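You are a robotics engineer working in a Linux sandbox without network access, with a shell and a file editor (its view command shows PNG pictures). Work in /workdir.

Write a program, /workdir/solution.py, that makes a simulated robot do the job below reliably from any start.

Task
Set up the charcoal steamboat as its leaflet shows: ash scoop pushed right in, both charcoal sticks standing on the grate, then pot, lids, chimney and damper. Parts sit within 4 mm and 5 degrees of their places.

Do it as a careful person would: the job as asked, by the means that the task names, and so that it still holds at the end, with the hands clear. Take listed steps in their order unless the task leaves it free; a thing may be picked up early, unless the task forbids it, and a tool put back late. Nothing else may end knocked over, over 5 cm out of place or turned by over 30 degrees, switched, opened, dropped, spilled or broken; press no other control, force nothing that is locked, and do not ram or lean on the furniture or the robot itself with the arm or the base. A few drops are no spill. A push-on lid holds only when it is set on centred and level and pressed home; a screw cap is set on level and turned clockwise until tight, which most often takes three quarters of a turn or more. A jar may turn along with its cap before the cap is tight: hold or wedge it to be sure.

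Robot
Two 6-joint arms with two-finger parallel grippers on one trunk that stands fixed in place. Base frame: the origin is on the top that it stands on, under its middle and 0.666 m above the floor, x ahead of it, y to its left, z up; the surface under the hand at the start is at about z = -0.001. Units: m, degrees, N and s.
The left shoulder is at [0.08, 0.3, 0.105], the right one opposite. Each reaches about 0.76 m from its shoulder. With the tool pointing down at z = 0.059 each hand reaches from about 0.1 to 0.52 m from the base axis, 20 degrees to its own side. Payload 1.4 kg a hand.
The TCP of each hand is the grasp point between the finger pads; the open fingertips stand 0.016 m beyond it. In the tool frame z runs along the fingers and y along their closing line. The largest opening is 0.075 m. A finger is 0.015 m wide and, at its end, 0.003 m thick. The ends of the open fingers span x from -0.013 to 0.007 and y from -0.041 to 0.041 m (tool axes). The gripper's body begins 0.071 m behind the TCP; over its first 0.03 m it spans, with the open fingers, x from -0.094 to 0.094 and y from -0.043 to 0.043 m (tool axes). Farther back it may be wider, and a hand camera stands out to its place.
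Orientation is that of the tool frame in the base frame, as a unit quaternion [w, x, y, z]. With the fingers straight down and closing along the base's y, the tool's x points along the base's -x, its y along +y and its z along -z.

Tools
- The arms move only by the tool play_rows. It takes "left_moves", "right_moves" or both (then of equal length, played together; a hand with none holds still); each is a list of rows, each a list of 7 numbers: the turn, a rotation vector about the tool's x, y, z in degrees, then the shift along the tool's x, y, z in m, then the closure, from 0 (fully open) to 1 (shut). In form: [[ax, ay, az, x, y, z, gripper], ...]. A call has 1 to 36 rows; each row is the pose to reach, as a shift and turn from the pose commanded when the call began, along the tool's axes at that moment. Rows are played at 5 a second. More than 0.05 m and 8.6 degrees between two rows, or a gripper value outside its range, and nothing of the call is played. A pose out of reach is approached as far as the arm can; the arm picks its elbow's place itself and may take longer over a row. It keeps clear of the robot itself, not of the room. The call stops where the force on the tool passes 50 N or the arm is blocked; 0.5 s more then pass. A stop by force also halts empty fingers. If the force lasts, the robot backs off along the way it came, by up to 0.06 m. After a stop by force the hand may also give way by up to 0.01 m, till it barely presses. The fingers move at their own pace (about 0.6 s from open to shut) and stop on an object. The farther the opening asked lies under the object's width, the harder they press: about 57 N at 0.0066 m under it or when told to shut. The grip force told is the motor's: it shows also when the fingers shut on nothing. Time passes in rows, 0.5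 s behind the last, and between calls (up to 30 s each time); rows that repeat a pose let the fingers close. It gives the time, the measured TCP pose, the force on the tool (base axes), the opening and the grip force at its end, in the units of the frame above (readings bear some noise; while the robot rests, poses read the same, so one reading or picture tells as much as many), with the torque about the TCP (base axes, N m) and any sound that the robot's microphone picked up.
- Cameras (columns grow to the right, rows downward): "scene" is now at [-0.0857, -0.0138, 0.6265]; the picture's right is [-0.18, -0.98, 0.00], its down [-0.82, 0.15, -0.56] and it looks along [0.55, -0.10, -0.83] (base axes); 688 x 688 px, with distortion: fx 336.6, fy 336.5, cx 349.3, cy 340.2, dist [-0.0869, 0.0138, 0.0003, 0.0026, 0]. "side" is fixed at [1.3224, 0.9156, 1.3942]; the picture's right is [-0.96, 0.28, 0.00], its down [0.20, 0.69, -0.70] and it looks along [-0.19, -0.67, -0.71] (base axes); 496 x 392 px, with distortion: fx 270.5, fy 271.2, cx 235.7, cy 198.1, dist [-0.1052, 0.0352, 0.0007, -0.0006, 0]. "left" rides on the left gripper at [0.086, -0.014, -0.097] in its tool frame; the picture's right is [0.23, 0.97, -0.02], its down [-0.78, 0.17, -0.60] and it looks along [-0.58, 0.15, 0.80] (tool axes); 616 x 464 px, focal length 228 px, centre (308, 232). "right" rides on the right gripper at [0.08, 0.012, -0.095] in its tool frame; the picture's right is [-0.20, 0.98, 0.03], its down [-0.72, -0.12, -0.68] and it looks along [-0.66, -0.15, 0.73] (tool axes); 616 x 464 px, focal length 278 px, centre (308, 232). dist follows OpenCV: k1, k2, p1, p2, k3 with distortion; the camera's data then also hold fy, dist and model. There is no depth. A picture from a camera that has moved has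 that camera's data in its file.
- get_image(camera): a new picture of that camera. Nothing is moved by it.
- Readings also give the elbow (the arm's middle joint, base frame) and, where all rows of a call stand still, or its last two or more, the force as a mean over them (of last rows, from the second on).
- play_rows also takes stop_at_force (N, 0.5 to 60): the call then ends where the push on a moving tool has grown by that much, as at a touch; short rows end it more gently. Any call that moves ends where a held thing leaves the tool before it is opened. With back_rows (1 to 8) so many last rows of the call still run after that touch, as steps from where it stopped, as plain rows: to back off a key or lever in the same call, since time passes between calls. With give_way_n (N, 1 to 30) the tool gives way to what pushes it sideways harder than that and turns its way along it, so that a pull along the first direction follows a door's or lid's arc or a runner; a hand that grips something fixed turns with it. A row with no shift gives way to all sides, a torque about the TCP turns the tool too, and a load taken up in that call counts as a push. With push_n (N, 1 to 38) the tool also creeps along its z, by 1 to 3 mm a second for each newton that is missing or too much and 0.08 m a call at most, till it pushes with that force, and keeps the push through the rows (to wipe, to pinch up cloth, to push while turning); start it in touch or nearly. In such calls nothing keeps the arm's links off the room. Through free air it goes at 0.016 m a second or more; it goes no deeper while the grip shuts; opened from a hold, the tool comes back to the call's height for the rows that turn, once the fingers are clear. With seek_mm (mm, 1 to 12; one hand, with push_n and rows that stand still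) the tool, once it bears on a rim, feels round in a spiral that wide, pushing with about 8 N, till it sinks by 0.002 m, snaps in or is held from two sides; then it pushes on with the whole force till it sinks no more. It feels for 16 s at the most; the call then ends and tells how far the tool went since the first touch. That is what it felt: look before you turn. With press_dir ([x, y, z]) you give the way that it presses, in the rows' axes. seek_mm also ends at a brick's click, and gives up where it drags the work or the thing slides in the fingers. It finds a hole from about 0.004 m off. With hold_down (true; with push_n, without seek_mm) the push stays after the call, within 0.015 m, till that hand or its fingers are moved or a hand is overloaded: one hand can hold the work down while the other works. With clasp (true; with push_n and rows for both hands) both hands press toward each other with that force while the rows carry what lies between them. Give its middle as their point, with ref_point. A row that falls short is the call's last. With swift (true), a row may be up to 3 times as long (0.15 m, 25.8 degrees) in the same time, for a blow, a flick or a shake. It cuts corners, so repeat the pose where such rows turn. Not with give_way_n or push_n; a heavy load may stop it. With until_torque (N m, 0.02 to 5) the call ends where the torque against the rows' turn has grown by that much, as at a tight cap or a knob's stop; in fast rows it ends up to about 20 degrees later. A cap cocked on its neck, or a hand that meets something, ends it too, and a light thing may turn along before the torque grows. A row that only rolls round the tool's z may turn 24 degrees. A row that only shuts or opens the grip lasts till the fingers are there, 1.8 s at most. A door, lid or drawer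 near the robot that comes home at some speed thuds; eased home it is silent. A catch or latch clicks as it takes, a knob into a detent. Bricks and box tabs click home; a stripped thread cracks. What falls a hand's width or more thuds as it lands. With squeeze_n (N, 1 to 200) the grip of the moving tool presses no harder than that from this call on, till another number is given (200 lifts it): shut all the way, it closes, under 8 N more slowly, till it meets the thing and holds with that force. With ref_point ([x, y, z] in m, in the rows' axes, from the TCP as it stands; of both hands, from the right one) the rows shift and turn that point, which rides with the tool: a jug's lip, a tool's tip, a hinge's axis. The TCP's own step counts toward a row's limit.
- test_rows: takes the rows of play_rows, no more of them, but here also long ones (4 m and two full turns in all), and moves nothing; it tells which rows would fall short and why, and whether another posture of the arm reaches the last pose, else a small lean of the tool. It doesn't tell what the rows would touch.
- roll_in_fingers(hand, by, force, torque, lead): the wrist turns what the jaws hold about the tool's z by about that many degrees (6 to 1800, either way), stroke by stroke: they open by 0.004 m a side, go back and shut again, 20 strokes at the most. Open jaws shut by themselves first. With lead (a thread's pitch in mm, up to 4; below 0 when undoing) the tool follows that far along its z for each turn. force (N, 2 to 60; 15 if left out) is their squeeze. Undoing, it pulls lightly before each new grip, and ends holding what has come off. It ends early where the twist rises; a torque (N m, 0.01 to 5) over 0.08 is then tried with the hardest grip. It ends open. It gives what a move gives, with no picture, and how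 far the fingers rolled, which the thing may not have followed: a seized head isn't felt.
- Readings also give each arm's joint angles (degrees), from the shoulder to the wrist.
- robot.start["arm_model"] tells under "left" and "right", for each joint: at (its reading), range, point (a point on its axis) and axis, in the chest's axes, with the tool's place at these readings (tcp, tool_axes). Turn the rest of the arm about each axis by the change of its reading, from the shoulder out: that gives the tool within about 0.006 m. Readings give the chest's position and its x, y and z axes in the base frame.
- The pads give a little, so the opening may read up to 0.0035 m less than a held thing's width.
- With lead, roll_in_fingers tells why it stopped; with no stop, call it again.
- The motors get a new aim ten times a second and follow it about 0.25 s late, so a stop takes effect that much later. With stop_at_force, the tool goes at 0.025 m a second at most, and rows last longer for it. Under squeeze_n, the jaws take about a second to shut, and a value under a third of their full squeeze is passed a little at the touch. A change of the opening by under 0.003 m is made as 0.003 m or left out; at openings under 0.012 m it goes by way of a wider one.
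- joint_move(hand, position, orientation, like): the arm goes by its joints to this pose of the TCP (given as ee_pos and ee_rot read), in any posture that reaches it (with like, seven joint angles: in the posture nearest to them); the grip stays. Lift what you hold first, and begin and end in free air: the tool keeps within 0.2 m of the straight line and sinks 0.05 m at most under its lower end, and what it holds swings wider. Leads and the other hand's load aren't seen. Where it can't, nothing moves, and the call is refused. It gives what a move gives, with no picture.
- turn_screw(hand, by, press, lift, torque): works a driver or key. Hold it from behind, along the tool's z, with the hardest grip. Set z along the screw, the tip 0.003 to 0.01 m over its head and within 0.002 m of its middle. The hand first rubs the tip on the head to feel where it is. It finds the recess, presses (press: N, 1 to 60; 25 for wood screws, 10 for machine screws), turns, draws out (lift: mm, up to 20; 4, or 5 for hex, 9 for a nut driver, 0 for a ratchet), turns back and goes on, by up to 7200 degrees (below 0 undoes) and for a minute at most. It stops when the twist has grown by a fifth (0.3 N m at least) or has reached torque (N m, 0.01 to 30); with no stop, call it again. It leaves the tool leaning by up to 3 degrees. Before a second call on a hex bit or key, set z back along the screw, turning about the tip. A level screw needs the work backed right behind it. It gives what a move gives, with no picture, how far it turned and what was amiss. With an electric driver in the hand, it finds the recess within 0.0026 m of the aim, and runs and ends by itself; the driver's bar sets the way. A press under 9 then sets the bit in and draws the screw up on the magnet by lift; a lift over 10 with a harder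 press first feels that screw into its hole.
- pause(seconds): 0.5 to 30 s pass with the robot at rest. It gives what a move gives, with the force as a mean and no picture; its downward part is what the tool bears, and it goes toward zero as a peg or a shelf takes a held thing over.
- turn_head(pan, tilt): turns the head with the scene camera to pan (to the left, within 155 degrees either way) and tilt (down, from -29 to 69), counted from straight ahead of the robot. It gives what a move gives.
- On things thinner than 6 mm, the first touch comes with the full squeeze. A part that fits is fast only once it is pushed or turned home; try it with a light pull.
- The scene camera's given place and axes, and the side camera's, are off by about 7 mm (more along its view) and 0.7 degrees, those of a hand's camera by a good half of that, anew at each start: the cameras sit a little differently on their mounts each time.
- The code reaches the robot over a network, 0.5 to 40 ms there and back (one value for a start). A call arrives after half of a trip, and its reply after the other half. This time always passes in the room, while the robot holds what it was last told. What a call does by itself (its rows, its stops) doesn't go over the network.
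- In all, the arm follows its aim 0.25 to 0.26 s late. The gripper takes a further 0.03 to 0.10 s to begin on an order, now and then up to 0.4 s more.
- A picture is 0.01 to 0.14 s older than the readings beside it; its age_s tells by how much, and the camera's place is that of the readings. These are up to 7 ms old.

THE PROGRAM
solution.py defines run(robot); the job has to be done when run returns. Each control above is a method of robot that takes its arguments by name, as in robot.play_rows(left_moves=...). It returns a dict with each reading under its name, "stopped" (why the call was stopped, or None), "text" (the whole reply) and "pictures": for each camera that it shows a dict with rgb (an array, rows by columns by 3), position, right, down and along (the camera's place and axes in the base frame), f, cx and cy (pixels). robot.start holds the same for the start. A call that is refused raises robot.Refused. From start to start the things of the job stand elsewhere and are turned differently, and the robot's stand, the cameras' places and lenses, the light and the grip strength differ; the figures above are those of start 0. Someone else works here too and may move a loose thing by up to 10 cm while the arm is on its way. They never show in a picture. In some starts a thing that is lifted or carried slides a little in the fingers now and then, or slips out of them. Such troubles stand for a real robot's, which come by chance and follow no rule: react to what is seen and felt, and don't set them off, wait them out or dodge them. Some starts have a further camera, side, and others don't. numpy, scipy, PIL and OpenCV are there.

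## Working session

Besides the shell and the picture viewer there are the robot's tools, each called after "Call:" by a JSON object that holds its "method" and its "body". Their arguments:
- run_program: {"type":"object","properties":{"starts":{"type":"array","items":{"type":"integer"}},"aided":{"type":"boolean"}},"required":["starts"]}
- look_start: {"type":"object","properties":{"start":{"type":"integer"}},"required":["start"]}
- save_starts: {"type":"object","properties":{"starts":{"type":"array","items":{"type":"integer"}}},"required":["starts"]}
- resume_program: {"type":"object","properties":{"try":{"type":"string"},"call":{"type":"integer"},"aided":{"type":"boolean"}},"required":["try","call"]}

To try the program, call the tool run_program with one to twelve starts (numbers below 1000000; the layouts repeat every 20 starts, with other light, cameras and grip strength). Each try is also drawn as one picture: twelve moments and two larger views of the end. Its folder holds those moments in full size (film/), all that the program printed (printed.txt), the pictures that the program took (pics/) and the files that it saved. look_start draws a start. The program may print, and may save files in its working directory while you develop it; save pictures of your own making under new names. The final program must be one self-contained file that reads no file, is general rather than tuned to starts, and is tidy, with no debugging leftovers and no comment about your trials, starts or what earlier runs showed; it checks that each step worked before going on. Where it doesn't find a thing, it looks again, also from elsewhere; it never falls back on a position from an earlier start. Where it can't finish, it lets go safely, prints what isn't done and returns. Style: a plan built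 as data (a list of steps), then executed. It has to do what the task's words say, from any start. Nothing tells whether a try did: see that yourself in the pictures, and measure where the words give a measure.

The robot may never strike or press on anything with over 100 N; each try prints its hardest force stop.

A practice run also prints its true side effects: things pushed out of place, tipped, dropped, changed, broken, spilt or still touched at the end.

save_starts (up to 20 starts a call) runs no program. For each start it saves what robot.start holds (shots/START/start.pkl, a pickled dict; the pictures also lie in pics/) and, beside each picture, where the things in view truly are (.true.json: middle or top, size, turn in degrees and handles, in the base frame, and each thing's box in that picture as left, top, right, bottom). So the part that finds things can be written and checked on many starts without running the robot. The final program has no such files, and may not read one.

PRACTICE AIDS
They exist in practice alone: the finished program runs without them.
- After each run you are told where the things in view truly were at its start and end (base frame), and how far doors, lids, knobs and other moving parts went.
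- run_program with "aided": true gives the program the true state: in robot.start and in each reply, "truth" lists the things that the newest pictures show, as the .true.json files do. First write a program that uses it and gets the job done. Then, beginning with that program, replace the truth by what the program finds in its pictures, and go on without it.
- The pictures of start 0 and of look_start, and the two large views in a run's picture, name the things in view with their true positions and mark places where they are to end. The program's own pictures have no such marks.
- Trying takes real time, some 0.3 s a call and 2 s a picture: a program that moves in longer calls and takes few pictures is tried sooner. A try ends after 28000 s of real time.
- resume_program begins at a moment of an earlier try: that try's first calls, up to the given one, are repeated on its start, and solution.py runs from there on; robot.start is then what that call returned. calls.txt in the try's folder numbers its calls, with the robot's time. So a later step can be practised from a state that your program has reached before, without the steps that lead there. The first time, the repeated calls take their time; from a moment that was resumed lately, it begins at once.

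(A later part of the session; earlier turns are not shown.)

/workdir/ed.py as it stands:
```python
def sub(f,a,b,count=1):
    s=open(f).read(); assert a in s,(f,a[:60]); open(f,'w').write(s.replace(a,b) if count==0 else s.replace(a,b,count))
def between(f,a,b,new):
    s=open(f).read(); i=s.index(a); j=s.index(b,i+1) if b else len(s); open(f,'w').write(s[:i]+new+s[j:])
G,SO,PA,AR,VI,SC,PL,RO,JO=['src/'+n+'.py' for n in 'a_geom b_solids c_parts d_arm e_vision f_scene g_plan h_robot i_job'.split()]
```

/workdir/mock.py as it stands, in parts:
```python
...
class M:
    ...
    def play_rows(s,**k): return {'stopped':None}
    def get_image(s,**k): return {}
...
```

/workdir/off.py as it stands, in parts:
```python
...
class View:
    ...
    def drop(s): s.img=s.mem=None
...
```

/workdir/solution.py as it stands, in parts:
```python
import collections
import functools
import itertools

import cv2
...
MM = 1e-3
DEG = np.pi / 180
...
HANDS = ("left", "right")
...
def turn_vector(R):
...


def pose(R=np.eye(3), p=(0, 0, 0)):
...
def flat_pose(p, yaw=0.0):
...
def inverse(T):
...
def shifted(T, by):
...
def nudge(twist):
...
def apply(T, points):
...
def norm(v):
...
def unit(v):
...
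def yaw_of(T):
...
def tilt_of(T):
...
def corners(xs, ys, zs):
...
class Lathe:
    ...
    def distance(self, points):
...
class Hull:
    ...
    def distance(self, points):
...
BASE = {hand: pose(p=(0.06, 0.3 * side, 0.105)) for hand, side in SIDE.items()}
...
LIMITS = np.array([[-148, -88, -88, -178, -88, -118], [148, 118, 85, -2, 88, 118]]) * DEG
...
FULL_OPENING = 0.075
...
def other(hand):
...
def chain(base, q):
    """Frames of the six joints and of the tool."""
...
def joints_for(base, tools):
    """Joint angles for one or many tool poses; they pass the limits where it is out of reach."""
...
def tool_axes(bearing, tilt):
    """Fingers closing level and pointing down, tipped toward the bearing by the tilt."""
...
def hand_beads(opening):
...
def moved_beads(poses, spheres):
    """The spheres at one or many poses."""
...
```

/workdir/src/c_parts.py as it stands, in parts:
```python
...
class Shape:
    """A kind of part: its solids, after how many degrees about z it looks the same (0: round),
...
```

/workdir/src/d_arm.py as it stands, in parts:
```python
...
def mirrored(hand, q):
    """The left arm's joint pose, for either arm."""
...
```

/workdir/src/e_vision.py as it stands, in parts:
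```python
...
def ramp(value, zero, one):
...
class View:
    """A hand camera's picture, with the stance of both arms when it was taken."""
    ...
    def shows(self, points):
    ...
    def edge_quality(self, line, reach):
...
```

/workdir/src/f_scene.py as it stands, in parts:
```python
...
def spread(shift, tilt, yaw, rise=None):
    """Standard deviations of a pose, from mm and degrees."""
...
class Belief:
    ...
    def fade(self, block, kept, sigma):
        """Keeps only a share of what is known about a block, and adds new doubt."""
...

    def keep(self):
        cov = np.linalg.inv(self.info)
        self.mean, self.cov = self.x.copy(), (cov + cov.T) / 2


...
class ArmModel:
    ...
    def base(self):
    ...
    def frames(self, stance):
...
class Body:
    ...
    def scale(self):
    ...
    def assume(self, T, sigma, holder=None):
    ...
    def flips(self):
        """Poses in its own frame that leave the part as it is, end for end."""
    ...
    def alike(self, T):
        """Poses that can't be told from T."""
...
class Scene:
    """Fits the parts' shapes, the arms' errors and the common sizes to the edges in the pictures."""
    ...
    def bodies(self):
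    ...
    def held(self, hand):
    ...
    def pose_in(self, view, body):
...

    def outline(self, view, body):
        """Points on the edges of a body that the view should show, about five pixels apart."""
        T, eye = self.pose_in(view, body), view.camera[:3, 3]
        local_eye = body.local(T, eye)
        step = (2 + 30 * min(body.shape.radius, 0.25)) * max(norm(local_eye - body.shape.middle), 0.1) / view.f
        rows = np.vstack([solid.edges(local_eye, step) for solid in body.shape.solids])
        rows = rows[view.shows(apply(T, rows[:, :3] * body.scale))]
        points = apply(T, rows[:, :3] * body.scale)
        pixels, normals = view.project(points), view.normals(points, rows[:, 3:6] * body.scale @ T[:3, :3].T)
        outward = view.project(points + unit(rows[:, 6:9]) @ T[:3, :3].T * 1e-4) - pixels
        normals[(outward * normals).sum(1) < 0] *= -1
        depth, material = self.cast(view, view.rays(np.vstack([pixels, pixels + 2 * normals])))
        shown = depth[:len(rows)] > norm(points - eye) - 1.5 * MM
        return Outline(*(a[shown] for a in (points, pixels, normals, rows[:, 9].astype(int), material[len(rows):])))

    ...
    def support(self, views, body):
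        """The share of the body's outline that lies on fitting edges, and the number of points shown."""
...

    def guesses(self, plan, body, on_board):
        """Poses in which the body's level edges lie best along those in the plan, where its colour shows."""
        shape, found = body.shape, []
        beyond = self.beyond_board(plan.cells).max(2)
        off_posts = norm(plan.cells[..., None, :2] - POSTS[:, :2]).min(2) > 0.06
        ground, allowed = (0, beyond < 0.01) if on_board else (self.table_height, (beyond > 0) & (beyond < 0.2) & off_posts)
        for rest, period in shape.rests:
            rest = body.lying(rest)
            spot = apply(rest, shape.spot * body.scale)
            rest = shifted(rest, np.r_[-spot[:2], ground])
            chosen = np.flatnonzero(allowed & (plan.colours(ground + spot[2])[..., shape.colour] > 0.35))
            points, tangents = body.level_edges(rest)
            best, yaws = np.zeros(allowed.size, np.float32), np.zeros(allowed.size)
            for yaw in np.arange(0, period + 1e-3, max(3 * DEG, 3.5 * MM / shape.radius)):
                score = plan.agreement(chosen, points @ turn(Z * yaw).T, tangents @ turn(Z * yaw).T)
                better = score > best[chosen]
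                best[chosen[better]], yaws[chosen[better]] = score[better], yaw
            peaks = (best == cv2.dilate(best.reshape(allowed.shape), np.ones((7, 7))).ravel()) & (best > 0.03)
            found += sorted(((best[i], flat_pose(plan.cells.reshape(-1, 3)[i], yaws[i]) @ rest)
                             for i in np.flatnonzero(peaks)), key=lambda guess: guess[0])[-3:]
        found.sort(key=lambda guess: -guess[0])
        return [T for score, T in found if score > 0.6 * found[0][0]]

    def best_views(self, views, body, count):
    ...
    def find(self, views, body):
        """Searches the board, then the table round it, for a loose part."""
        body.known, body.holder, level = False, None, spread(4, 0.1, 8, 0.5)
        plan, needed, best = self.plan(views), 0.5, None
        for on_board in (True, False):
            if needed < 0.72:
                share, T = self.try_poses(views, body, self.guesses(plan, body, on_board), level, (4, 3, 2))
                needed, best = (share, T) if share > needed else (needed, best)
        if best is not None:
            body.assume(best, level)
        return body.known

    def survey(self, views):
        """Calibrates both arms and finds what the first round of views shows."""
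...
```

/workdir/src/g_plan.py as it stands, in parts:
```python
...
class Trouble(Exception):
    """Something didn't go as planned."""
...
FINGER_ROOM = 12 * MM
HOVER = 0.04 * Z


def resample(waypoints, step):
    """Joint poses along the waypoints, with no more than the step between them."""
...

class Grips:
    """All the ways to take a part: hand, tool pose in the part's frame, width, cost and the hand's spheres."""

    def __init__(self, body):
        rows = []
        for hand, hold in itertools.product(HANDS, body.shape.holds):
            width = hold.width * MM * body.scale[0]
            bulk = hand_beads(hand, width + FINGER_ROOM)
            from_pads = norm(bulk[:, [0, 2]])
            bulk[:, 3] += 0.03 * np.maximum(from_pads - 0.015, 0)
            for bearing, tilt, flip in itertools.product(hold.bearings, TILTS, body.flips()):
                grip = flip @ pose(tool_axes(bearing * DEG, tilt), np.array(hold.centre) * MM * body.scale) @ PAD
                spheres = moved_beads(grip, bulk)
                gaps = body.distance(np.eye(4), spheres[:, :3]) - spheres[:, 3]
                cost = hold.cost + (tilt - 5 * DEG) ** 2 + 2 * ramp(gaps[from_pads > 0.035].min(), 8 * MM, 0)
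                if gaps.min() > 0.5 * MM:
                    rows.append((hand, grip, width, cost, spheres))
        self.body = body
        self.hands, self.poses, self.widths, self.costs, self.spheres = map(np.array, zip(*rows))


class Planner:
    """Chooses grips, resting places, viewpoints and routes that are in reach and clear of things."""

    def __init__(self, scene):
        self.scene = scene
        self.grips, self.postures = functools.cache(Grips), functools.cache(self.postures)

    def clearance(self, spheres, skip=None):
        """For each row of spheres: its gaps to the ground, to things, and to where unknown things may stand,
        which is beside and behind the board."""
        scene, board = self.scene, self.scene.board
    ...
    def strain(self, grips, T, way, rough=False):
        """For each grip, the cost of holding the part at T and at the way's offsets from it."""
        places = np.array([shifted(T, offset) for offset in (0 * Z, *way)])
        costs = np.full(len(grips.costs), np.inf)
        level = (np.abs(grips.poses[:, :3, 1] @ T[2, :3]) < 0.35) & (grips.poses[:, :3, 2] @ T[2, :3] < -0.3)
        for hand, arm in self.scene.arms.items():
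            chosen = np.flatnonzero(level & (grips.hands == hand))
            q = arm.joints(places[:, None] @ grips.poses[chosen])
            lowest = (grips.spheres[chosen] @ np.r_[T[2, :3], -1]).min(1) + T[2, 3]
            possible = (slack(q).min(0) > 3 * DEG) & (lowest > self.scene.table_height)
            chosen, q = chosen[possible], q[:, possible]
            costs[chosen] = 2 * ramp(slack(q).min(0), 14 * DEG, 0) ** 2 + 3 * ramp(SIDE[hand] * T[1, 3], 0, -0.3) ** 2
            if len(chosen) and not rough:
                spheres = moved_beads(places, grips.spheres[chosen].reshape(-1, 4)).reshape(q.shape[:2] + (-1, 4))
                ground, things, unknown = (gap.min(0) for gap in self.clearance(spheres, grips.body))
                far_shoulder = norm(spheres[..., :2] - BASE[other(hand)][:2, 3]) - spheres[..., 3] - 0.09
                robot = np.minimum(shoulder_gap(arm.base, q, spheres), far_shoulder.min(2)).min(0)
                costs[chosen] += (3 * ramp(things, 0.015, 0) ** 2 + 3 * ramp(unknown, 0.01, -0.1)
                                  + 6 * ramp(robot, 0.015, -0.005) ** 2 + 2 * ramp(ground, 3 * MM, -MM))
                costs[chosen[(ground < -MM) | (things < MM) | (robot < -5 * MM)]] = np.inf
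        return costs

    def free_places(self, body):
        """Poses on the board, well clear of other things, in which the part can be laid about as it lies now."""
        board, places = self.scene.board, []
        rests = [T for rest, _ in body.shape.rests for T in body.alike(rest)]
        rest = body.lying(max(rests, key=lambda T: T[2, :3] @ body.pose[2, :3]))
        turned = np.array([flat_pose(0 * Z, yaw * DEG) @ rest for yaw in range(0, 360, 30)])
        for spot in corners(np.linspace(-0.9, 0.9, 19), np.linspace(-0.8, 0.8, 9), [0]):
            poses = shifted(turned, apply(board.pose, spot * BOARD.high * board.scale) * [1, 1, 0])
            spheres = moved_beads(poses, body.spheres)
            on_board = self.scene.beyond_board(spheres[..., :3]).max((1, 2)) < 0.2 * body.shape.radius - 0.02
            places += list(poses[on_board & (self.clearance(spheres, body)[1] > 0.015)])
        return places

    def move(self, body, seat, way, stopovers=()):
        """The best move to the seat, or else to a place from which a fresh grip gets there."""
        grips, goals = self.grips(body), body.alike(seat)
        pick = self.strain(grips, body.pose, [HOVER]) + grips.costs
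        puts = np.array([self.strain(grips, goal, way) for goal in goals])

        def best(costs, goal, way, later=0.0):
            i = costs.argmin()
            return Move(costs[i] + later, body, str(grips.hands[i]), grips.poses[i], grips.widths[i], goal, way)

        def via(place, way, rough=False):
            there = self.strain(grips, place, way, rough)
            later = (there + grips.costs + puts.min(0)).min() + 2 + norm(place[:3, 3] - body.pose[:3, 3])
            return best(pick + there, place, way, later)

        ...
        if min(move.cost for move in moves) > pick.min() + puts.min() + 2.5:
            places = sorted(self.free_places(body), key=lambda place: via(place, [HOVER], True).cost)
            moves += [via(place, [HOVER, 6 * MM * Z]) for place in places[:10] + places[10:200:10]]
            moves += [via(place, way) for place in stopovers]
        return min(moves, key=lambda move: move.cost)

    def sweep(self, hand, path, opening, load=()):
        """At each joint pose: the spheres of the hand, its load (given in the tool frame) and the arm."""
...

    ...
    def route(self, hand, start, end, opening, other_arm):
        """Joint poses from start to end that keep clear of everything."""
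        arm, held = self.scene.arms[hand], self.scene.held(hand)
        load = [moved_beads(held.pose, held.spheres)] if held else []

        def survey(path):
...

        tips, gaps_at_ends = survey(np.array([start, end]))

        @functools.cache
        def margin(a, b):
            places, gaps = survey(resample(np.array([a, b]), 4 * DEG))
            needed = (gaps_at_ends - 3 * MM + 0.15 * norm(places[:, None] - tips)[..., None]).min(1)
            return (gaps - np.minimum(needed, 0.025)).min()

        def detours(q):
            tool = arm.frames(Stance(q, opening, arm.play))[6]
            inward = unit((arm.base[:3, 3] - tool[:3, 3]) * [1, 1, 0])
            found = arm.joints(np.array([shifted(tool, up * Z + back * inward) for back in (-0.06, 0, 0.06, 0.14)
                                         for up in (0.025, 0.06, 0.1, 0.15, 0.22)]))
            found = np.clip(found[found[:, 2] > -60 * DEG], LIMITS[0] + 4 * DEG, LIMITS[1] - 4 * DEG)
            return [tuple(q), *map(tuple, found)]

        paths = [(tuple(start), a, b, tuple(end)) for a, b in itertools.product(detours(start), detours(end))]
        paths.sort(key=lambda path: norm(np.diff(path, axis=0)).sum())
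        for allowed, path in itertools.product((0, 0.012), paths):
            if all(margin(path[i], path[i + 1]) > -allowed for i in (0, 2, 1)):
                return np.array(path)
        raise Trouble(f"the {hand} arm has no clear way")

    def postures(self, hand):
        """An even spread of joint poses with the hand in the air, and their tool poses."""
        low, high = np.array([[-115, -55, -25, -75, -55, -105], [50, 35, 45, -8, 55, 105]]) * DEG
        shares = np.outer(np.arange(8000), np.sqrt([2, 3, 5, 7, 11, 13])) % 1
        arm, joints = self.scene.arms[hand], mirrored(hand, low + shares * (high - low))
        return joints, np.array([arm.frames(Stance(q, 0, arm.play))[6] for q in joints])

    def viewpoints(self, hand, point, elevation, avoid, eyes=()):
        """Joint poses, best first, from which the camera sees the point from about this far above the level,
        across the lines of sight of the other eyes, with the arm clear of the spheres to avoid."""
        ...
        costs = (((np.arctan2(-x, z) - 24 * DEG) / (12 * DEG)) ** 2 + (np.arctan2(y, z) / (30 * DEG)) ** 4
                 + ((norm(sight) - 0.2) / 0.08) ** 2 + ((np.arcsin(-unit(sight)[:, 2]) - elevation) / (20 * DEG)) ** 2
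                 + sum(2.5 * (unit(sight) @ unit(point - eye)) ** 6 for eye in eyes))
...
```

```bash
cd /workdir && python - <<'EOF'
from ed import *
between(PL,'        tips, gaps_at_ends','    def postures(','''        tips, gaps_at_ends = survey(np.array([start, end]))

        def margins(path):
            places, gaps = survey(path)
            needed = (gaps_at_ends - 3 * MM + 0.15 * norm(places[:, None] - tips)[..., None]).min(1)
            return (gaps - np.minimum(needed, 0.025)).min(1)

        def detours(q):
            tool = arm.frames(Stance(q, opening, arm.play))[6]
            inward = unit((arm.base[:3, 3] - tool[:3, 3]) * [1, 1, 0])
            found = arm.joints(np.array([shifted(tool, up * Z + back * inward) for back in (-0.06, 0, 0.06, 0.14)
                                         for up in (0.025, 0.06, 0.1, 0.15, 0.22)]))
            return np.clip(found[found[:, 2] > -60 * DEG], LIMITS[0] + 4 * DEG, LIMITS[1] - 4 * DEG)

        nodes = np.vstack([start, end, *map(detours, (start, end, (start + end) / 2)), self.postures(hand)[0][:40]])
        apart, at_nodes = norm(nodes[:, None] - nodes), margins(nodes)
        margin = functools.cache(lambda i, k: margins(resample(nodes[[i, k]], 4 * DEG)).min())
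        for allowed in (0, 0.012):
            queue, left = [(0, 0, [0, 0])], set(np.flatnonzero(at_nodes > -allowed)) | {0, 1}
            while queue:
                _, length, path = heapq.heappop(queue)
                if path[-1] in left and margin(*path[-2:]) > -allowed:
                    if path[-1] == 1:
                        return nodes[path[1:]]
                    left.remove(path[-1])
                    for k in left:
                        longer = length + apart[path[-1], k] + 0.1
                        heapq.heappush(queue, (longer + apart[k, 1], longer, path + [k]))
        raise Trouble(f"the {hand} arm has no clear way")

''')
sub(G,'import functools\n','import functools\nimport heapq\n')
sub(PL,'''    def viewpoints(self, hand, point, elevation, avoid, eyes=()):
        """Joint poses, best first, from which the camera sees the point from about this far above the level,''','''    def viewpoints(self, hand, point, distance, elevation, avoid, eyes):
        """Joint poses, best first, from which the camera sees the point from about this distance and elevation,''')
sub(PL,'(norm(sight) - 0.2)','(norm(sight) - distance)')
between(PL,'class Grips:','class Planner','''class Grips:
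    """Ways to hold a part: for each the hand, its pose in the part's frame, the width, a cost and the hand's spheres."""

    def __init__(self, body, rows):
        self.body = body
        self.hands, self.poses, self.widths, self.costs = map(np.array, zip(*rows))
        self.spheres = np.array([moved_beads(grip, self.bulk(hand, width)) for hand, grip, width, _ in rows])

    @staticmethod
    @functools.cache
    def bulk(hand, width):
        spheres = hand_beads(hand, width + FINGER_ROOM)
        spheres[:, 3] += 0.03 * np.maximum(norm(spheres[:, [0, 2]]) - 0.015, 0)
        return spheres

    @classmethod
    def every(cls, body):
        rows = []
        for hand, hold, tilt, flip in itertools.product(HANDS, body.shape.holds, TILTS, body.flips()):
            width = hold.width * MM * body.scale[0]
            bulk = cls.bulk(hand, width)
            for bearing in hold.bearings:
                grip = flip @ pose(tool_axes(bearing * DEG, tilt), np.array(hold.centre) * MM * body.scale) @ PAD
                gaps = body.distance(inverse(grip), bulk[:, :3]) - bulk[:, 3]
                tight = ramp(gaps[norm(bulk[:, [0, 2]]) > 0.035].min(), 8 * MM, 0)
                if gaps.min() > 0.5 * MM:
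                    rows.append((hand, grip, width, hold.cost + (tilt - 5 * DEG) ** 2 + 2 * tight))
        return cls(body, rows)


''')
sub(PL,'functools.cache(Grips)','functools.cache(Grips.every)')
sub(PL,'for offset in (0 * Z, *way)])','for offset in np.unique([0 * Z, way[0] * Z, *way[:2]], axis=0)])')
sub(PL,'HOVER = 0.04 * Z\n','HOVER = 0.04 * Z\nLOWERING = np.array([HOVER, 5 * MM * Z, -MM * Z])\n')
sub(PL,'via(place, [HOVER, 6 * MM * Z])','via(place, LOWERING)')
sub(PL,'''    def sweep(''','''    def costs_as_held(self, body, width, goals, way, rough=False):
        """What it costs to bring a held part to each of the goals, as it sits in the fingers now."""
        grips = Grips(body, [(body.holder, inverse(body.pose), width, 0)])
        return np.array([self.strain(grips, goal, way, rough)[0] for goal in goals])

    def sweep(''')
sub(SC,'''    def keep(self):
''','''    def drop(self, first):
        """Forgets the unknowns from this one on."""
        self.x, self.mean, self.cov = self.x[:first], self.mean[:first], self.cov[:first, :first]

    def keep(self):
''')
sub(SC,'''    def outline(self, view, body):''','''    def outline(self, view, body, solids=None):''')
sub(SC,'for solid in body.shape.solids])\n        rows = rows[view.shows','for solid in solids or body.shape.solids])\n        rows = rows[view.shows')
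sub(SC,'''    def guesses(''','''    def track(self, views):
        """Takes in what fresh views show of the known bodies."""
        for body in self.bodies[1:]:
            self.belief.fade(body.block, 1, spread(0.5, 0.7, 0.7) if body.holder else spread(0.2, 0.03, 0.2, 0.05))
        for view in views:
            self.aim(view)
        shown = [body for body in self.bodies
                 if any(view.shows(body.points(self.pose_in(view, body))).any() for view in views)]
        self.fit(views, shown, (10, 6, 4, 2.5, 2))
        self.belief.keep()

    def best_turn(self, views, body):
        """The body's pose, turned about its axis to where its handles or marks fit best."""
        T, marks = body.pose, [solid for solid in body.shape.solids if not isinstance(solid, Lathe)]

        def score(turned):
            body.anchor = inverse(body.pivot @ nudge(self.belief.x[body.block])) @ turned
            met = np.concatenate([view.edge_quality(self.outline(view, body, marks), 3) for view in views])
            return met.sum() / (len(met) + 10)

        return max((T @ flat_pose(0 * Z, yaw) for yaw in np.arange(0, body.shape.period, 4 * DEG)), key=score)

    def guesses(''')
sub(SC,'''            body.assume(best, level)
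''','''            body.assume(best, level)
            if body.shape in (POT, STAND):
                body.assume(self.best_turn(self.best_views(views, body, 4), body), level)
''')
open(RO,'w').write('''

# ---------------------------------------------------------------- moving and looking

SURVEY = np.array([[-29, -12, 6, -13, 5, 14], [-26, -6, -1, -6, -15, 76], [-3, -15, 19, -18, -38, 74],
                   [12, -38, 27, -8, -20, 101], [-42, -35, 22, -27, 5, -35], [-42, -7, 11, -11, 35, -83],
                   [-27, -34, 26, -9, 27, -108]]) * DEG
ROW_SHIFT, ROW_TURN, ROWS_PER_CALL = 0.035, 7 * DEG, 36


def tool_pose(reading, hand):
    return pose(Rotation.from_quat(np.roll(reading[hand + "_ee_rot"], -1)).as_matrix(), reading[hand + "_ee_pos"])


def camera_pose(picture):
    axes = np.transpose([picture[axis] for axis in ("right", "down", "along")])
    return pose(Rotation.from_matrix(axes).as_matrix(), picture["position"])


def twist_between(A, B):
    """Shift and turn from A to B, in A's axes."""
    D = inverse(A) @ B
    return np.r_[D[:3, 3], turn_vector(D[:3, :3])]


def timed(hand, waypoints, pace):
    """Tool poses, one a row, that start gently, follow the joint waypoints and come to rest."""
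    path = resample(waypoints, 1.5 * DEG)
    tools = [chain(BASE[hand], q)[6] for q in path]
    steps = np.array([twist_between(*pair) for pair in zip(tools, tools[1:])])
    steps = np.max([norm(steps[:, :3]) / ROW_SHIFT, norm(steps[:, 3:]) / ROW_TURN,
                    np.abs(np.diff(path, axis=0)).max(1) / ROW_TURN], axis=0)
    elapsed = np.r_[0, np.cumsum(steps + 1e-9)] / pace
    rows = np.arange(int(elapsed[-1]) + 3)
    speeds = np.minimum(np.minimum(rows + 1, rows[::-1] + 1), 3)
    times = np.r_[0, np.cumsum(speeds) / speeds.sum(), 1] * elapsed[-1]
    return [chain(BASE[hand], [np.interp(t, elapsed, joint) for joint in path.T])[6] for t in times]


class Rig:
    """The robot's arms and cameras, moved and read in the scene's terms."""

    def __init__(self, robot):
        self.robot, self.joints, self.opening, self.closure = robot, {}, {}, dict.fromkeys(HANDS, 0.0)
        self.read(robot.start)
        self.mounts = {hand: inverse(tool_pose(robot.start, hand)) @ camera_pose(self.picture(hand)) for hand in HANDS}
        self.scene = Scene(self.mounts)
        self.planner = Planner(self.scene)

    def read(self, reading):
        for hand in HANDS:
            self.joints[hand] = joints_for(BASE[hand], tool_pose(reading, hand))
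            self.opening[hand] = reading[hand + "_opening"]

    def picture(self, hand):
        return self.robot.get_image(camera=hand)["pictures"][hand]

    def stance(self, hand):
        return Stance(self.joints[hand], self.opening[hand], self.scene.arms[hand].play)

    def tool(self, hand):
        """Where the tool truly is."""
        return self.scene.arms[hand].frames(self.stance(hand))[6]

    def bulk(self, hand):
        return self.planner.sweep(hand, [self.joints[hand]], self.opening[hand], self.planner.load(hand))[0]

    def play(self, paths, pace=1.0, **options):
        """Moves each hand through its joint waypoints. Gives why it was stopped, if it was."""
        tools = {hand: timed(hand, [self.joints[hand], *path], pace) for hand, path in paths.items()}
        count, before = max(map(len, tools.values())), dict(self.joints)
        for first in range(0, count - 1, ROWS_PER_CALL):
            for hand, poses in tools.items():
                start, *rest = (poses + poses[-1:] * (count - len(poses)))[first:first + ROWS_PER_CALL + 1]
                twists = [twist_between(start, T) for T in rest]
                options[hand + "_moves"] = [np.r_[t[3:] / DEG, t[:3], self.closure[hand]].tolist() for t in twists]
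            reply = self.robot.play_rows(**options)
            self.read(reply)
            if reply["stopped"]:
                note("stopped", reply["stopped"])  # DEV
                break
        for hand in paths:
            kept = 0.98 * np.exp(-norm(self.joints[hand] - before[hand]) / (70 * DEG))
            self.scene.belief.fade(self.scene.arms[hand].play, kept, JOINT_PLAY * np.sqrt(1 - kept ** 2))
        return reply["stopped"]

    def set_fingers(self, hand, opening, **options):
        self.closure[hand] = float(np.clip(1 - opening / FULL_OPENING, 0, 1))
        rows = [[0, 0, 0, 0, 0, 0, self.closure[hand]]] * 3
        self.read(self.robot.play_rows(**{hand + "_moves": rows}, **options))

    def travel(self, hand, joints):
        """Goes to a joint pose by a clear route."""
        for _ in range(2):
            route = self.planner.route(hand, self.joints[hand], joints, self.opening[hand], self.bulk(other(hand)))
            stopped = self.play({hand: route[1:]}, 0.7 if self.scene.held(hand) else 1)
            if stopped or norm(self.joints[hand] - joints) < 5 * DEG:
                return stopped
        return "short of its aim"

    def glide(self, hand, target, guard=None):
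        """Moves the tool slowly and straight to a true pose; with a guard, until the push has grown by that much."""
        start = self.tool(hand)
        twist = twist_between(start, target)
        path = self.scene.arms[hand].joints(np.array([start @ nudge(twist * k / 8) for k in range(1, 9)]))
        stopped = self.play({hand: np.clip(path, *LIMITS)}, 0.25, **({"stop_at_force": guard} if guard else {}))
        note("  glide", hand, (target[:3, 3] - start[:3, 3]) / MM, "left", (target[:3, 3] - self.tool(hand)[:3, 3]) / MM, norm(twist_between(self.tool(hand), target)[3:]) / DEG)  # DEV
        return stopped

    def views(self, hands):
        pictures = {hand: self.picture(hand) for hand in hands}
        for hand, picture in pictures.items():
            self.joints[hand] = joints_for(BASE[hand], camera_pose(picture) @ inverse(self.mounts[hand]))
        return [View(hand, picture, {side: self.stance(side) for side in HANDS}, self.scene.arms[hand].gains)
                for hand, picture in pictures.items()]

    def look(self, *hands):
        views = self.views(hands)
        snapshot(self.scene, views, 0)  # DEV
        self.scene.track(views)
        snapshot(self.scene, views, 1)  # DEV
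        return views

    def face(self, hand, point, distance, elevation, eyes=(), avoid=()):
        """Brings an empty hand's camera to a good view of the point."""
        avoid = np.vstack([self.bulk(other(hand)), *avoid])
        for joints in itertools.islice(self.planner.viewpoints(hand, point, distance, elevation, avoid, eyes), 0, 30, 10):
            with contextlib.suppress(Trouble):
                if not self.travel(hand, joints):
                    return self.set_fingers(hand, FULL_OPENING) if self.closure[hand] else None
        raise Trouble(f"the {hand} hand can't get a view")

    def survey(self):
        """Looks all over the table with both hands."""
        belief, views = self.scene.belief, []
        raised = {hand: shifted(chain(BASE[hand], q)[6], (-0.05, 0, 0.07)) for hand, q in self.joints.items()}
        self.play({hand: [np.clip(joints_for(BASE[hand], T), LIMITS[0] + 3 * DEG, LIMITS[1] - 3 * DEG)]
                   for hand, T in raised.items()})
        lasting = len(belief.x)
        for q in SURVEY:
            self.play({hand: [mirrored(hand, q)] for hand in HANDS})
            for view in self.views(HANDS):
                view.stances[view.hand] = view.stances[view.hand]._replace(play=belief.add(JOINT_PLAY))
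                views.append(view)
        self.scene.survey(views)
        snapshot(self.scene, views, 1)  # DEV
        belief.drop(lasting)
''')
sub(G,'import functools\n','import contextlib\nimport functools\n')
sub(PL,'''        arm, held = self.scene.arms[hand], self.scene.held(hand)
        load = [moved_beads(held.pose, held.spheres)] if held else []
''','''        arm, load = self.scene.arms[hand], self.load(hand)
''')
sub(PL,'''    def sweep(''','''    def load(self, hand):
        return [moved_beads(body.pose, body.spheres) for body in self.scene.bodies if body.holder == hand]

    def sweep(''')
open(JO,'w').write('''

# ---------------------------------------------------------------- the job

Step = collections.namedtuple("Step", "what shape on seat yaw way")


def from_above(*heights):
    return [(0, 0, height) for height in (*heights, -1.5)]


# Seats are in mm and degrees in the frame of the part that takes them; a way lists offsets from the seat.
PLAN = [
    Step("the ash scoop pushed into the stand", SCOOP, "stand", (0, -38.3, 11.8), 0,
         [(0, -76, 40), (0, -76, 2), (0, -56, 2), (0, -12, 1.5), (0, 1.5, 0)]),
    Step("the grate in the stand", GRATE, "stand", (0, 0, 44.7), 0, from_above(55, 34)),
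    Step("one charcoal stick standing on the grate", STICK, "grate", (21, 0, 5.5), 0, from_above(52, 27, 5)),
    Step("the other charcoal stick standing on the grate", STICK, "grate", (-21, 0, 5.5), 0, from_above(52, 27, 5)),
    Step("the pot on the stand", POT, "stand", (0, 0, 66), 0, from_above(48, 14)),
    Step("one half lid on the pot", LID, "pot", (0.8, 0, 61.9), 90, from_above(35, 13)),
    Step("the other half lid on the pot", LID, "pot", (-0.8, 0, 61.9), -90, from_above(35, 13, 6)),
    Step("the chimney on the pot", CHIMNEY, "pot", (0, 0, 91.5), 0, from_above(40, 22)),
    Step("the damper in the chimney", DAMPER, "chimney", (0, 0, 63.8), 0, from_above(32, 13)),
]
ATTEMPTS = 8
SQUEEZE = 35
GUARD = 16


class Job:
    """Carries out the plan's steps and checks each of them with the cameras."""

    def __init__(self, robot):
        self.rig = Rig(robot)
        self.scene, self.planner = self.rig.scene, self.rig.planner
        self.placed = {}

    # ------------------------------------------------------------ seeing

    def where(self, body):
        return self.rig.tool(body.holder) @ body.pose if body.holder else body.pose

    def frame(self, step):
        """The pose of the part that takes the step's part."""
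        return self.scene.parts[step.on].pose

    def seat(self, step):
        return self.frame(step) @ flat_pose(np.array(step.seat) * MM * self.scene.parts[step.on].scale, step.yaw * DEG)

    def off(self, body, goal):
        """How far a part is from a goal: the shift of its middle, and the angle."""
        T, middle = self.where(body), body.shape.middle * body.scale
        goal = max(body.alike(goal), key=lambda alike: np.trace(alike[:3, :3].T @ T[:3, :3]))
        turned = twist_between(T, goal)[3:]
        return apply(T, middle) - apply(goal, middle), norm(turned if body.shape.period else turned[:2])

    def sits(self, body, goal):
        shift, angle = self.off(body, goal)
        note("sits?", body.name, shift / MM, angle / DEG)  # DEV
        return norm(shift) < 3 * MM and angle < 4 * DEG

    def is_seen(self, views, body):
        share, count = self.scene.support(views, body)
        return share > 0.4 and count > 10

    def look_round(self, points, distance, elevation):
        """Views of each point from the empty hands, each from another side."""
        views, hands = [], [hand for hand in HANDS if not self.scene.held(hand)]
        for point, hand in itertools.product(points, hands):
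            with contextlib.suppress(Trouble):
                self.rig.face(hand, point, distance, elevation, [view.camera[:3, 3] for view in views[-4:]])
                views += self.rig.look(hand)
        return views

    def search(self, body):
        """Looks for a lost part, first round where it was last, then all over the board."""
        board = self.scene.board
        all_over = apply(board.pose, corners((-0.75, 0, 0.75), (-1, 0.5), [0]) * BOARD.high * board.scale)
        views = []
        for points in ([body.middle * [1, 1, 0]] * 3, all_over):
            views += self.look_round(points, 0.28, 60 * DEG)
            snapshot(self.scene, views, 2, body)  # DEV
            if views and self.scene.find(views, body):
                self.scene.fit(self.scene.best_views(views, body, 5), [body], (3, 2), fresh=False)
                self.scene.belief.keep()
                self.doubt(body, spread(1, 0.3, 1, 0.3))
                note("found", body.name, body.middle / MM, yaw_of(body.pose) / DEG, tilt_of(body.pose) / DEG)  # DEV
                return
        raise Trouble(f"the {body.name} is nowhere to be seen")

    def doubt(self, body, sigma):
        self.scene.belief.fade(body.block, 1, sigma)

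    def lose(self, body, why):
        body.assume(self.where(body), spread(4, 4, 4))
        body.known = False
        raise Trouble(f"the {body.name} {why}")

    def watch_loose(self, hand, body):
        """Looks whether a part is still where it was."""
        self.doubt(body, spread(1.5, 0.1, 2, 0.2))
        if not self.is_seen(self.rig.look(hand), body):
            self.lose(body, "isn't where it was")

    def watch_held(self, body, width, *hands):
        """Feels whether a part is still in the fingers, and looks how it sits there."""
        if self.rig.opening[body.holder] < 0.6 * width:
            self.lose(body, "has left the fingers")
        views = self.rig.look(*hands)
        if not self.is_seen(views, body):
            note("held part badly seen")  # DEV

    # ------------------------------------------------------------ handling

    def fetch(self, move):
        """Sends the other hand to watch the goal, and picks the part up."""
        rig, body, hand, arm = self.rig, move.body, move.hand, self.scene.arms[move.hand]
        stations = arm.joints(np.array([shifted(body.pose, HOVER), shifted(move.goal, move.way[0]), move.goal]) @ move.grip)
        swept = self.planner.sweep(hand, resample(stations, 15 * DEG), move.width,
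                                   [moved_beads(inverse(move.grip), body.spheres)])
        rig.face(other(hand), move.goal[:3, 3], 0.2, 35 * DEG, [(move.goal @ move.grip @ arm.mount)[:3, 3]], swept)
        if rig.travel(hand, stations[0]):
            raise Trouble(f"the {hand} arm was stopped on its way")
        self.watch_loose(hand, body)
        rig.set_fingers(hand, move.width + FINGER_ROOM)
        rig.glide(hand, shifted(body.pose, 0.75 * HOVER) @ move.grip, GUARD)
        rig.glide(hand, shifted(body.pose, 4 * MM * Z) @ move.grip, GUARD)
        self.watch_loose(hand, body)
        for _ in range(3):
            rig.glide(hand, body.pose @ move.grip, GUARD)
            miss = norm(twist_between(rig.tool(hand), body.pose @ move.grip)[:3])
            if miss < MM:
                break
        if miss > 4 * MM:
            raise Trouble(f"the fingers don't get down to the {body.name}")
        rig.set_fingers(hand, 0, squeeze_n=200 if body.shape is POT else SQUEEZE)
        note("opening", rig.opening[hand] / MM, "for", move.width / MM)  # DEV
        if abs(rig.opening[hand] + MM - move.width) > 6 * MM:
            self.lose(body, "isn't between the fingers")
        body.assume(inverse(rig.tool(hand)) @ body.pose, spread(1.2, 2.5, 2.5), hand)
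        rig.glide(hand, shifted(rig.tool(hand), HOVER))
        self.watch_held(body, move.width, hand)

    def line_up(self, body, width, goal):
        """Steers a held part to a pose by sight. `goal` gives that pose as it is believed to be."""
        hand = body.holder
        for _ in range(4):
            self.rig.glide(hand, goal() @ inverse(body.pose), GUARD)
            self.watch_held(body, width, *HANDS)
            shift, angle = self.off(body, goal())
            note("line up", shift / MM, angle / DEG)  # DEV
            if norm(shift * [1, 1, 0.6]) < 0.8 * MM and angle < 1.2 * DEG:
                return

    def deliver(self, move, frame):
        """Brings the held part along its way to the goal, which stays fixed to the frame, and lets go of it."""
        rig, body, hand = self.rig, move.body, move.hand

        def goal(offset):
            return shifted(frame() @ move.goal, offset)

        if np.isinf(self.planner.costs_as_held(body, move.width, [goal(0 * Z)], move.way)[0]):
            note("infeasible as held")  # DEV
        stopped = rig.travel(hand, self.scene.arms[hand].joints(goal(move.way[0]) @ inverse(body.pose)))
        self.watch_held(body, move.width, *HANDS)
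        if stopped:
            raise Trouble(f"the {hand} arm was stopped on its way")
        for _ in range(3):
            for offset in move.way[1:-1]:
                self.line_up(body, move.width, functools.partial(goal, offset))
            rig.glide(hand, goal(move.way[-1]) @ inverse(body.pose), GUARD)
            self.watch_held(body, move.width, *HANDS)
            if self.sits(body, goal(0 * Z)):
                return self.let_go(hand, move.way[0] * Z)
            rig.glide(hand, goal(move.way[1]) @ inverse(body.pose), GUARD)
        raise Trouble(f"the {body.name} doesn't go home")

    def let_go(self, hand, rise):
        rig, body = self.rig, self.scene.held(hand)
        body.assume(self.where(body), spread(1.2, 1.5, 2))
        rig.set_fingers(hand, rig.opening[hand] + FINGER_ROOM)
        rig.glide(hand, shifted(rig.tool(hand), rise), GUARD)
        if not self.is_seen(rig.look(*HANDS), body):
            self.lose(body, "didn't stay where it was put")

    def recover(self):
        """Gets both hands free and into the air after trouble."""
        rig = self.rig
        for hand in HANDS:
            body = self.scene.held(hand)
            if body:
                rig.glide(hand, shifted(rig.tool(hand), HOVER), GUARD)
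                places = sorted(self.planner.free_places(body, self.where(body)),
                                key=lambda place: norm(twist_between(place, self.where(body)) * [5, 5, 5, 1, 1, 1]))[:150]
                costs = self.planner.costs_as_held(body, rig.opening[hand], places, LOWERING)
                self.deliver(Move(0, body, hand, None, rig.opening[hand], places[costs.argmin()], LOWERING), pose)
            elif rig.closure[hand]:
                rig.set_fingers(hand, rig.opening[hand] + (FINGER_ROOM if rig.closure[hand] == 1 else 0))
                rig.glide(hand, shifted(rig.tool(hand), HOVER), GUARD)

    # ------------------------------------------------------------ steps

    def attempt(self, step):
        """Makes one move toward the step's end. Gives the part once it sits in its seat."""
        for body in self.scene.parts.values():
            if not body.known:
                self.search(body)
        seat, frame = self.seat(step), self.frame(step)
        loose = [body for body in self.scene.parts.values() if body.shape is step.shape and body not in self.placed.values()]
        way = np.array(step.way) * MM * loose[0].scale @ frame[:3, :3].T
        stopovers = [seat @ flat_pose(0 * Z, yaw * DEG) @ flip for yaw in range(10, 360, 20)
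                     for flip in loose[0].flips() if step.shape is STICK]
        move = min((self.planner.move(body, seat, way, stopovers) for body in loose), key=lambda move: move.cost)
        note("MOVE", move.body.name, move.hand, "cost", move.cost, "to", move.goal[:3, 3] / MM, "tilt", np.arctan2(*-(move.goal @ move.grip)[2, [0, 2]]) / DEG, "width", move.width / MM)  # DEV
        if np.isinf(move.cost):
            self.lose(move.body, "can't be taken where it seems to be")
        self.fetch(move)
        self.deliver(move._replace(goal=inverse(frame) @ move.goal), functools.partial(self.frame, step))
        return move.body if self.sits(move.body, self.seat(step)) else None

    def perform(self, step):
        for _ in range(ATTEMPTS):
            try:
                body = self.attempt(step)
                if body:
                    self.placed[step.what] = body
                    return
            except Trouble as trouble:
                print(f"Trying again, as {trouble}.")
                note("TROUBLE", trouble)  # DEV
                self.recover()
        raise Trouble("all attempts failed")


def run(robot):
    job = Job(robot)
    try:
        job.rig.survey()
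        for step in PLAN:
            job.perform(step)
    except Trouble as trouble:
        print(f"Stopping, as {trouble}.")
    missing = [step.what for step in PLAN if step.what not in job.placed]
    print("Not done: " + "; ".join(missing) + "." if missing else "The steamboat is set up.")
''')
sub(PL,'''    def free_places(self, body):
        """Poses on the board, well clear of other things, in which the part can be laid about as it lies now."""''','''    def free_places(self, body, now):
        """Poses on the board, well clear of other things, in which the part lies the same way up as now."""''')
sub(PL,'T[2, :3] @ body.pose[2, :3]','T[2, :3] @ now[2, :3]')
sub(PL,'self.free_places(body)','self.free_places(body, body.pose)')
open('tail.py','w').write('''

# dev recorder
import copy, pickle, time, traceback
np.set_printoptions(precision=1, suppress=True, linewidth=200)
LOG, SNAPS, PICS = [], [], [0]
Shape.__deepcopy__ = lambda self, memo: self


def note(*a):
    with open("notes.txt", "a") as f:
        print(f"[{len(LOG)} {time.time() - T0:.0f}s]", *[f"{x:.1f}" if isinstance(x, float) else x for x in a], file=f)


def snapshot(scene, views, kind, body=None):
    for k, v in enumerate(views):
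        if not hasattr(v, "call"):
            v.call = [i for i, l in enumerate(LOG) if l[0] == "get_image"][k - len(views)]
    SNAPS.append((kind, len(LOG), copy.deepcopy(scene), [(v.call, v.hand, dict(v.stances), v.camera) for v in views], body and body.name))
    if kind == 1:
        sup = {b.name: [scene.support([v], b) for v in views[:2]] for b in scene.bodies}
        note("  look", len(SNAPS) - 1, *[v.hand[0] for v in views[:2]], *[n[0] + n.split()[-1][1:4] + ("*" if scene.parts.get(n) and scene.parts[n].holder else "") + ":" + "/".join(f"{s * 10:.0f}" if c > 12 else "-" for s, c in x) for n, x in sup.items() if max(c for s, c in x) > 12])


class Recorder:
    def __init__(self, robot):
        self.robot, self.start, self.Refused = robot, robot.start, robot.Refused

    def __getattr__(self, name):
        def call(**k):
            r = getattr(self.robot, name)(**k)
            s = dict(r)
            if s.get("pictures"):
                s["pictures"] = {h: dict(p, rgb=cv2.imencode(".png", np.asarray(p["rgb"], np.uint8))[1]) for h, p in s["pictures"].items()}
            LOG.append((name, k, s))
            if len(LOG) > MAXCALLS:
                raise RuntimeError("too many calls")
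            return r
        return call


real_run = run


def run(robot):
    global T0
    T0 = time.time()
    try:
        real_run(Recorder(robot))
    except Exception:
        print(traceback.format_exc()[-1200:])
    print(f"{time.time() - T0:.0f} s real, {time.process_time():.0f} s cpu")
    class P(pickle.Pickler):
        def persistent_id(self, o):
            if isinstance(o, Shape):
                return next(k for k, v in globals().items() if v is o)
            if isinstance(o, type) and globals().get(o.__name__) is o:
                return o.__name__
    with open("log.pkl", "wb") as f:
        P(f).dump(({k: v for k, v in robot.start.items() if k != "pictures"}, LOG, SNAPS))
''')
open('build.py','w').write('''import glob,sys
s=''.join(open(f).read() for f in sorted(glob.glob('src/?_*.py')))
if 'final' in sys.argv: s=''.join(l for l in s.splitlines(True) if '# DEV' not in l)
else: s+=open('tail.py').read()+f"\\nMAXCALLS={sys.argv[1] if len(sys.argv)>1 else 900}\\n"
open('solution.py','w').write(s); compile(s,'solution.py','exec'); print(len(s.splitlines()),'lines')
''')
EOF
python build.py 450
```

```text
1650 lines
```

Call:
{"method": "run_program", "body": {"starts": [20], "aided": true}}

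```text
start 20: the program ran to its end; ended at 534 s after 451 calls; force stops 0; side effects: boat lid1 is still touched; picture: runs/009_start20/film.png
truly, at the start (base frame, m): ash scoop middle [0.269, -0.216, 0.022], turned 79.0 degrees; fire grate middle [0.273, 0.08, 0.03], turned -53.0 degrees; charcoal stick middle [0.209, 0.199, 0.029], turned -32.0 degrees; charcoal stick middle [0.223, 0.254, 0.029], turned 128.0 degrees; steamboat pot middle [0.429, 0.127, 0.058], turned 64.0 degrees; half lid middle [0.423, -0.338, 0.021], turned 150.0 degrees; half lid middle [0.264, -0.363, 0.021], turned -88.0 degrees; chimney middle [0.484, -0.158, 0.042], turned 32.0 degrees; damper middle [0.471, -0.089, 0.025], turned 153.0 degrees; staff t-shirt middle [0.323, 0.432, 0.04], its own corners (two of the hem, then the upper outer ends) [[0.231, 0.425, 0.003], [0.333, 0.45, 0.001], [0.242, 0.309, 0.01], [0.257, 0.491, 0.0]], the middle of its top edge [0.428, 0.397, 0.004], 12% lying open; food tin middle [0.561, 0.398, 0.055], turned -12.0 degrees; steamboat board middle [0.358, -0.08, 0.005], turned -91.0 degrees; steamboat stand middle [0.307, -0.079, 0.042], turned -91.0 degrees; steamboat leaflet middle [0.627, -0.106, 0.113], turned -92.0 degrees; vacuum flask middle [0.064, -0.526, 0.126], turned 125.0 degrees
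truly, at the end (base frame, m): ash scoop middle [0.269, -0.078, 0.032], turned -92.0 degrees; charcoal stick middle [0.306, -0.06, 0.072], turned -90.0 degrees; charcoal stick middle [0.304, -0.098, 0.072], turned -34.0 degrees; steamboat pot middle [0.305, -0.077, 0.115], turned 89.0 degrees; half lid middle [0.308, -0.03, 0.138], turned 175.0 degrees; half lid middle [0.264, -0.363, 0.021], turned -88.0 degrees; chimney middle [0.484, -0.158, 0.042], turned 32.0 degrees; damper middle [0.471, -0.089, 0.025], turned 153.0 degrees; steamboat stand middle [0.307, -0.079, 0.042], turned -91.0 degrees; steamboat board middle [0.358, -0.08, 0.005], turned -91.0 degrees; steamboat leaflet middle [0.627, -0.106, 0.113], turned -92.0 degrees; staff t-shirt middle [0.323, 0.432, 0.04], its own corners (two of the hem, then the upper outer ends) [[0.231, 0.425, 0.003], [0.333, 0.45, 0.001], [0.242, 0.309, 0.01], [0.257, 0.491, 0.0]], the middle of its top edge [0.428, 0.397, 0.004], 12% lying open
Trying again, as the first lid doesn't go home.
Traceback (most recent call last):
  File "solution.py", line 1637, in run
    real_run(Recorder(robot))
    ~~~~~~~~^^^^^^^^^^^^^^^^^
  File "solution.py", line 1584, in run
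    job.perform(step)
    ~~~~~~~~~~~^^^^^^
  File "solution.py", line 1568, in perform
    body = self.attempt(step)
  File "solution.py", line 1562, in attempt
    self.deliver(move._replace(goal=inverse(frame) @ move.goal), functools.partial(self.frame, step))
    ~~~~~~~~~~~~^^^^^^^^^^^^^^^^^^^^^^^^^^^^^^^^^^^^^^^^^^^^^^^^^^^^^^^^^^^^^^^^^^^^^^^^^^^^^^^^^^^^^
  File "solution.py", line 1519, in deliver
    rig.glide(hand, goal(move.way[1]) @ inverse(body.pose), GUARD)
    ~~~~~~~~~^^^^^^^^^^^^^^^^^^^^^^^^^^^^^^^^^^^^^^^^^^^^^^^^^^^^^
  File "solution.py", line 1303, in glide
    stopped = self.play({hand: np.clip(path, *LIMITS)}, 0.25, **({"stop_at_force": guard} if guard else {}))
  File "solution.py", line 1274, in play
    reply = self.robot.play_rows(**options)
  File "solution.py", line 1625, in call
    raise RuntimeError("too many calls")
RuntimeError: too many calls

827 s real, 100 s cpu
```

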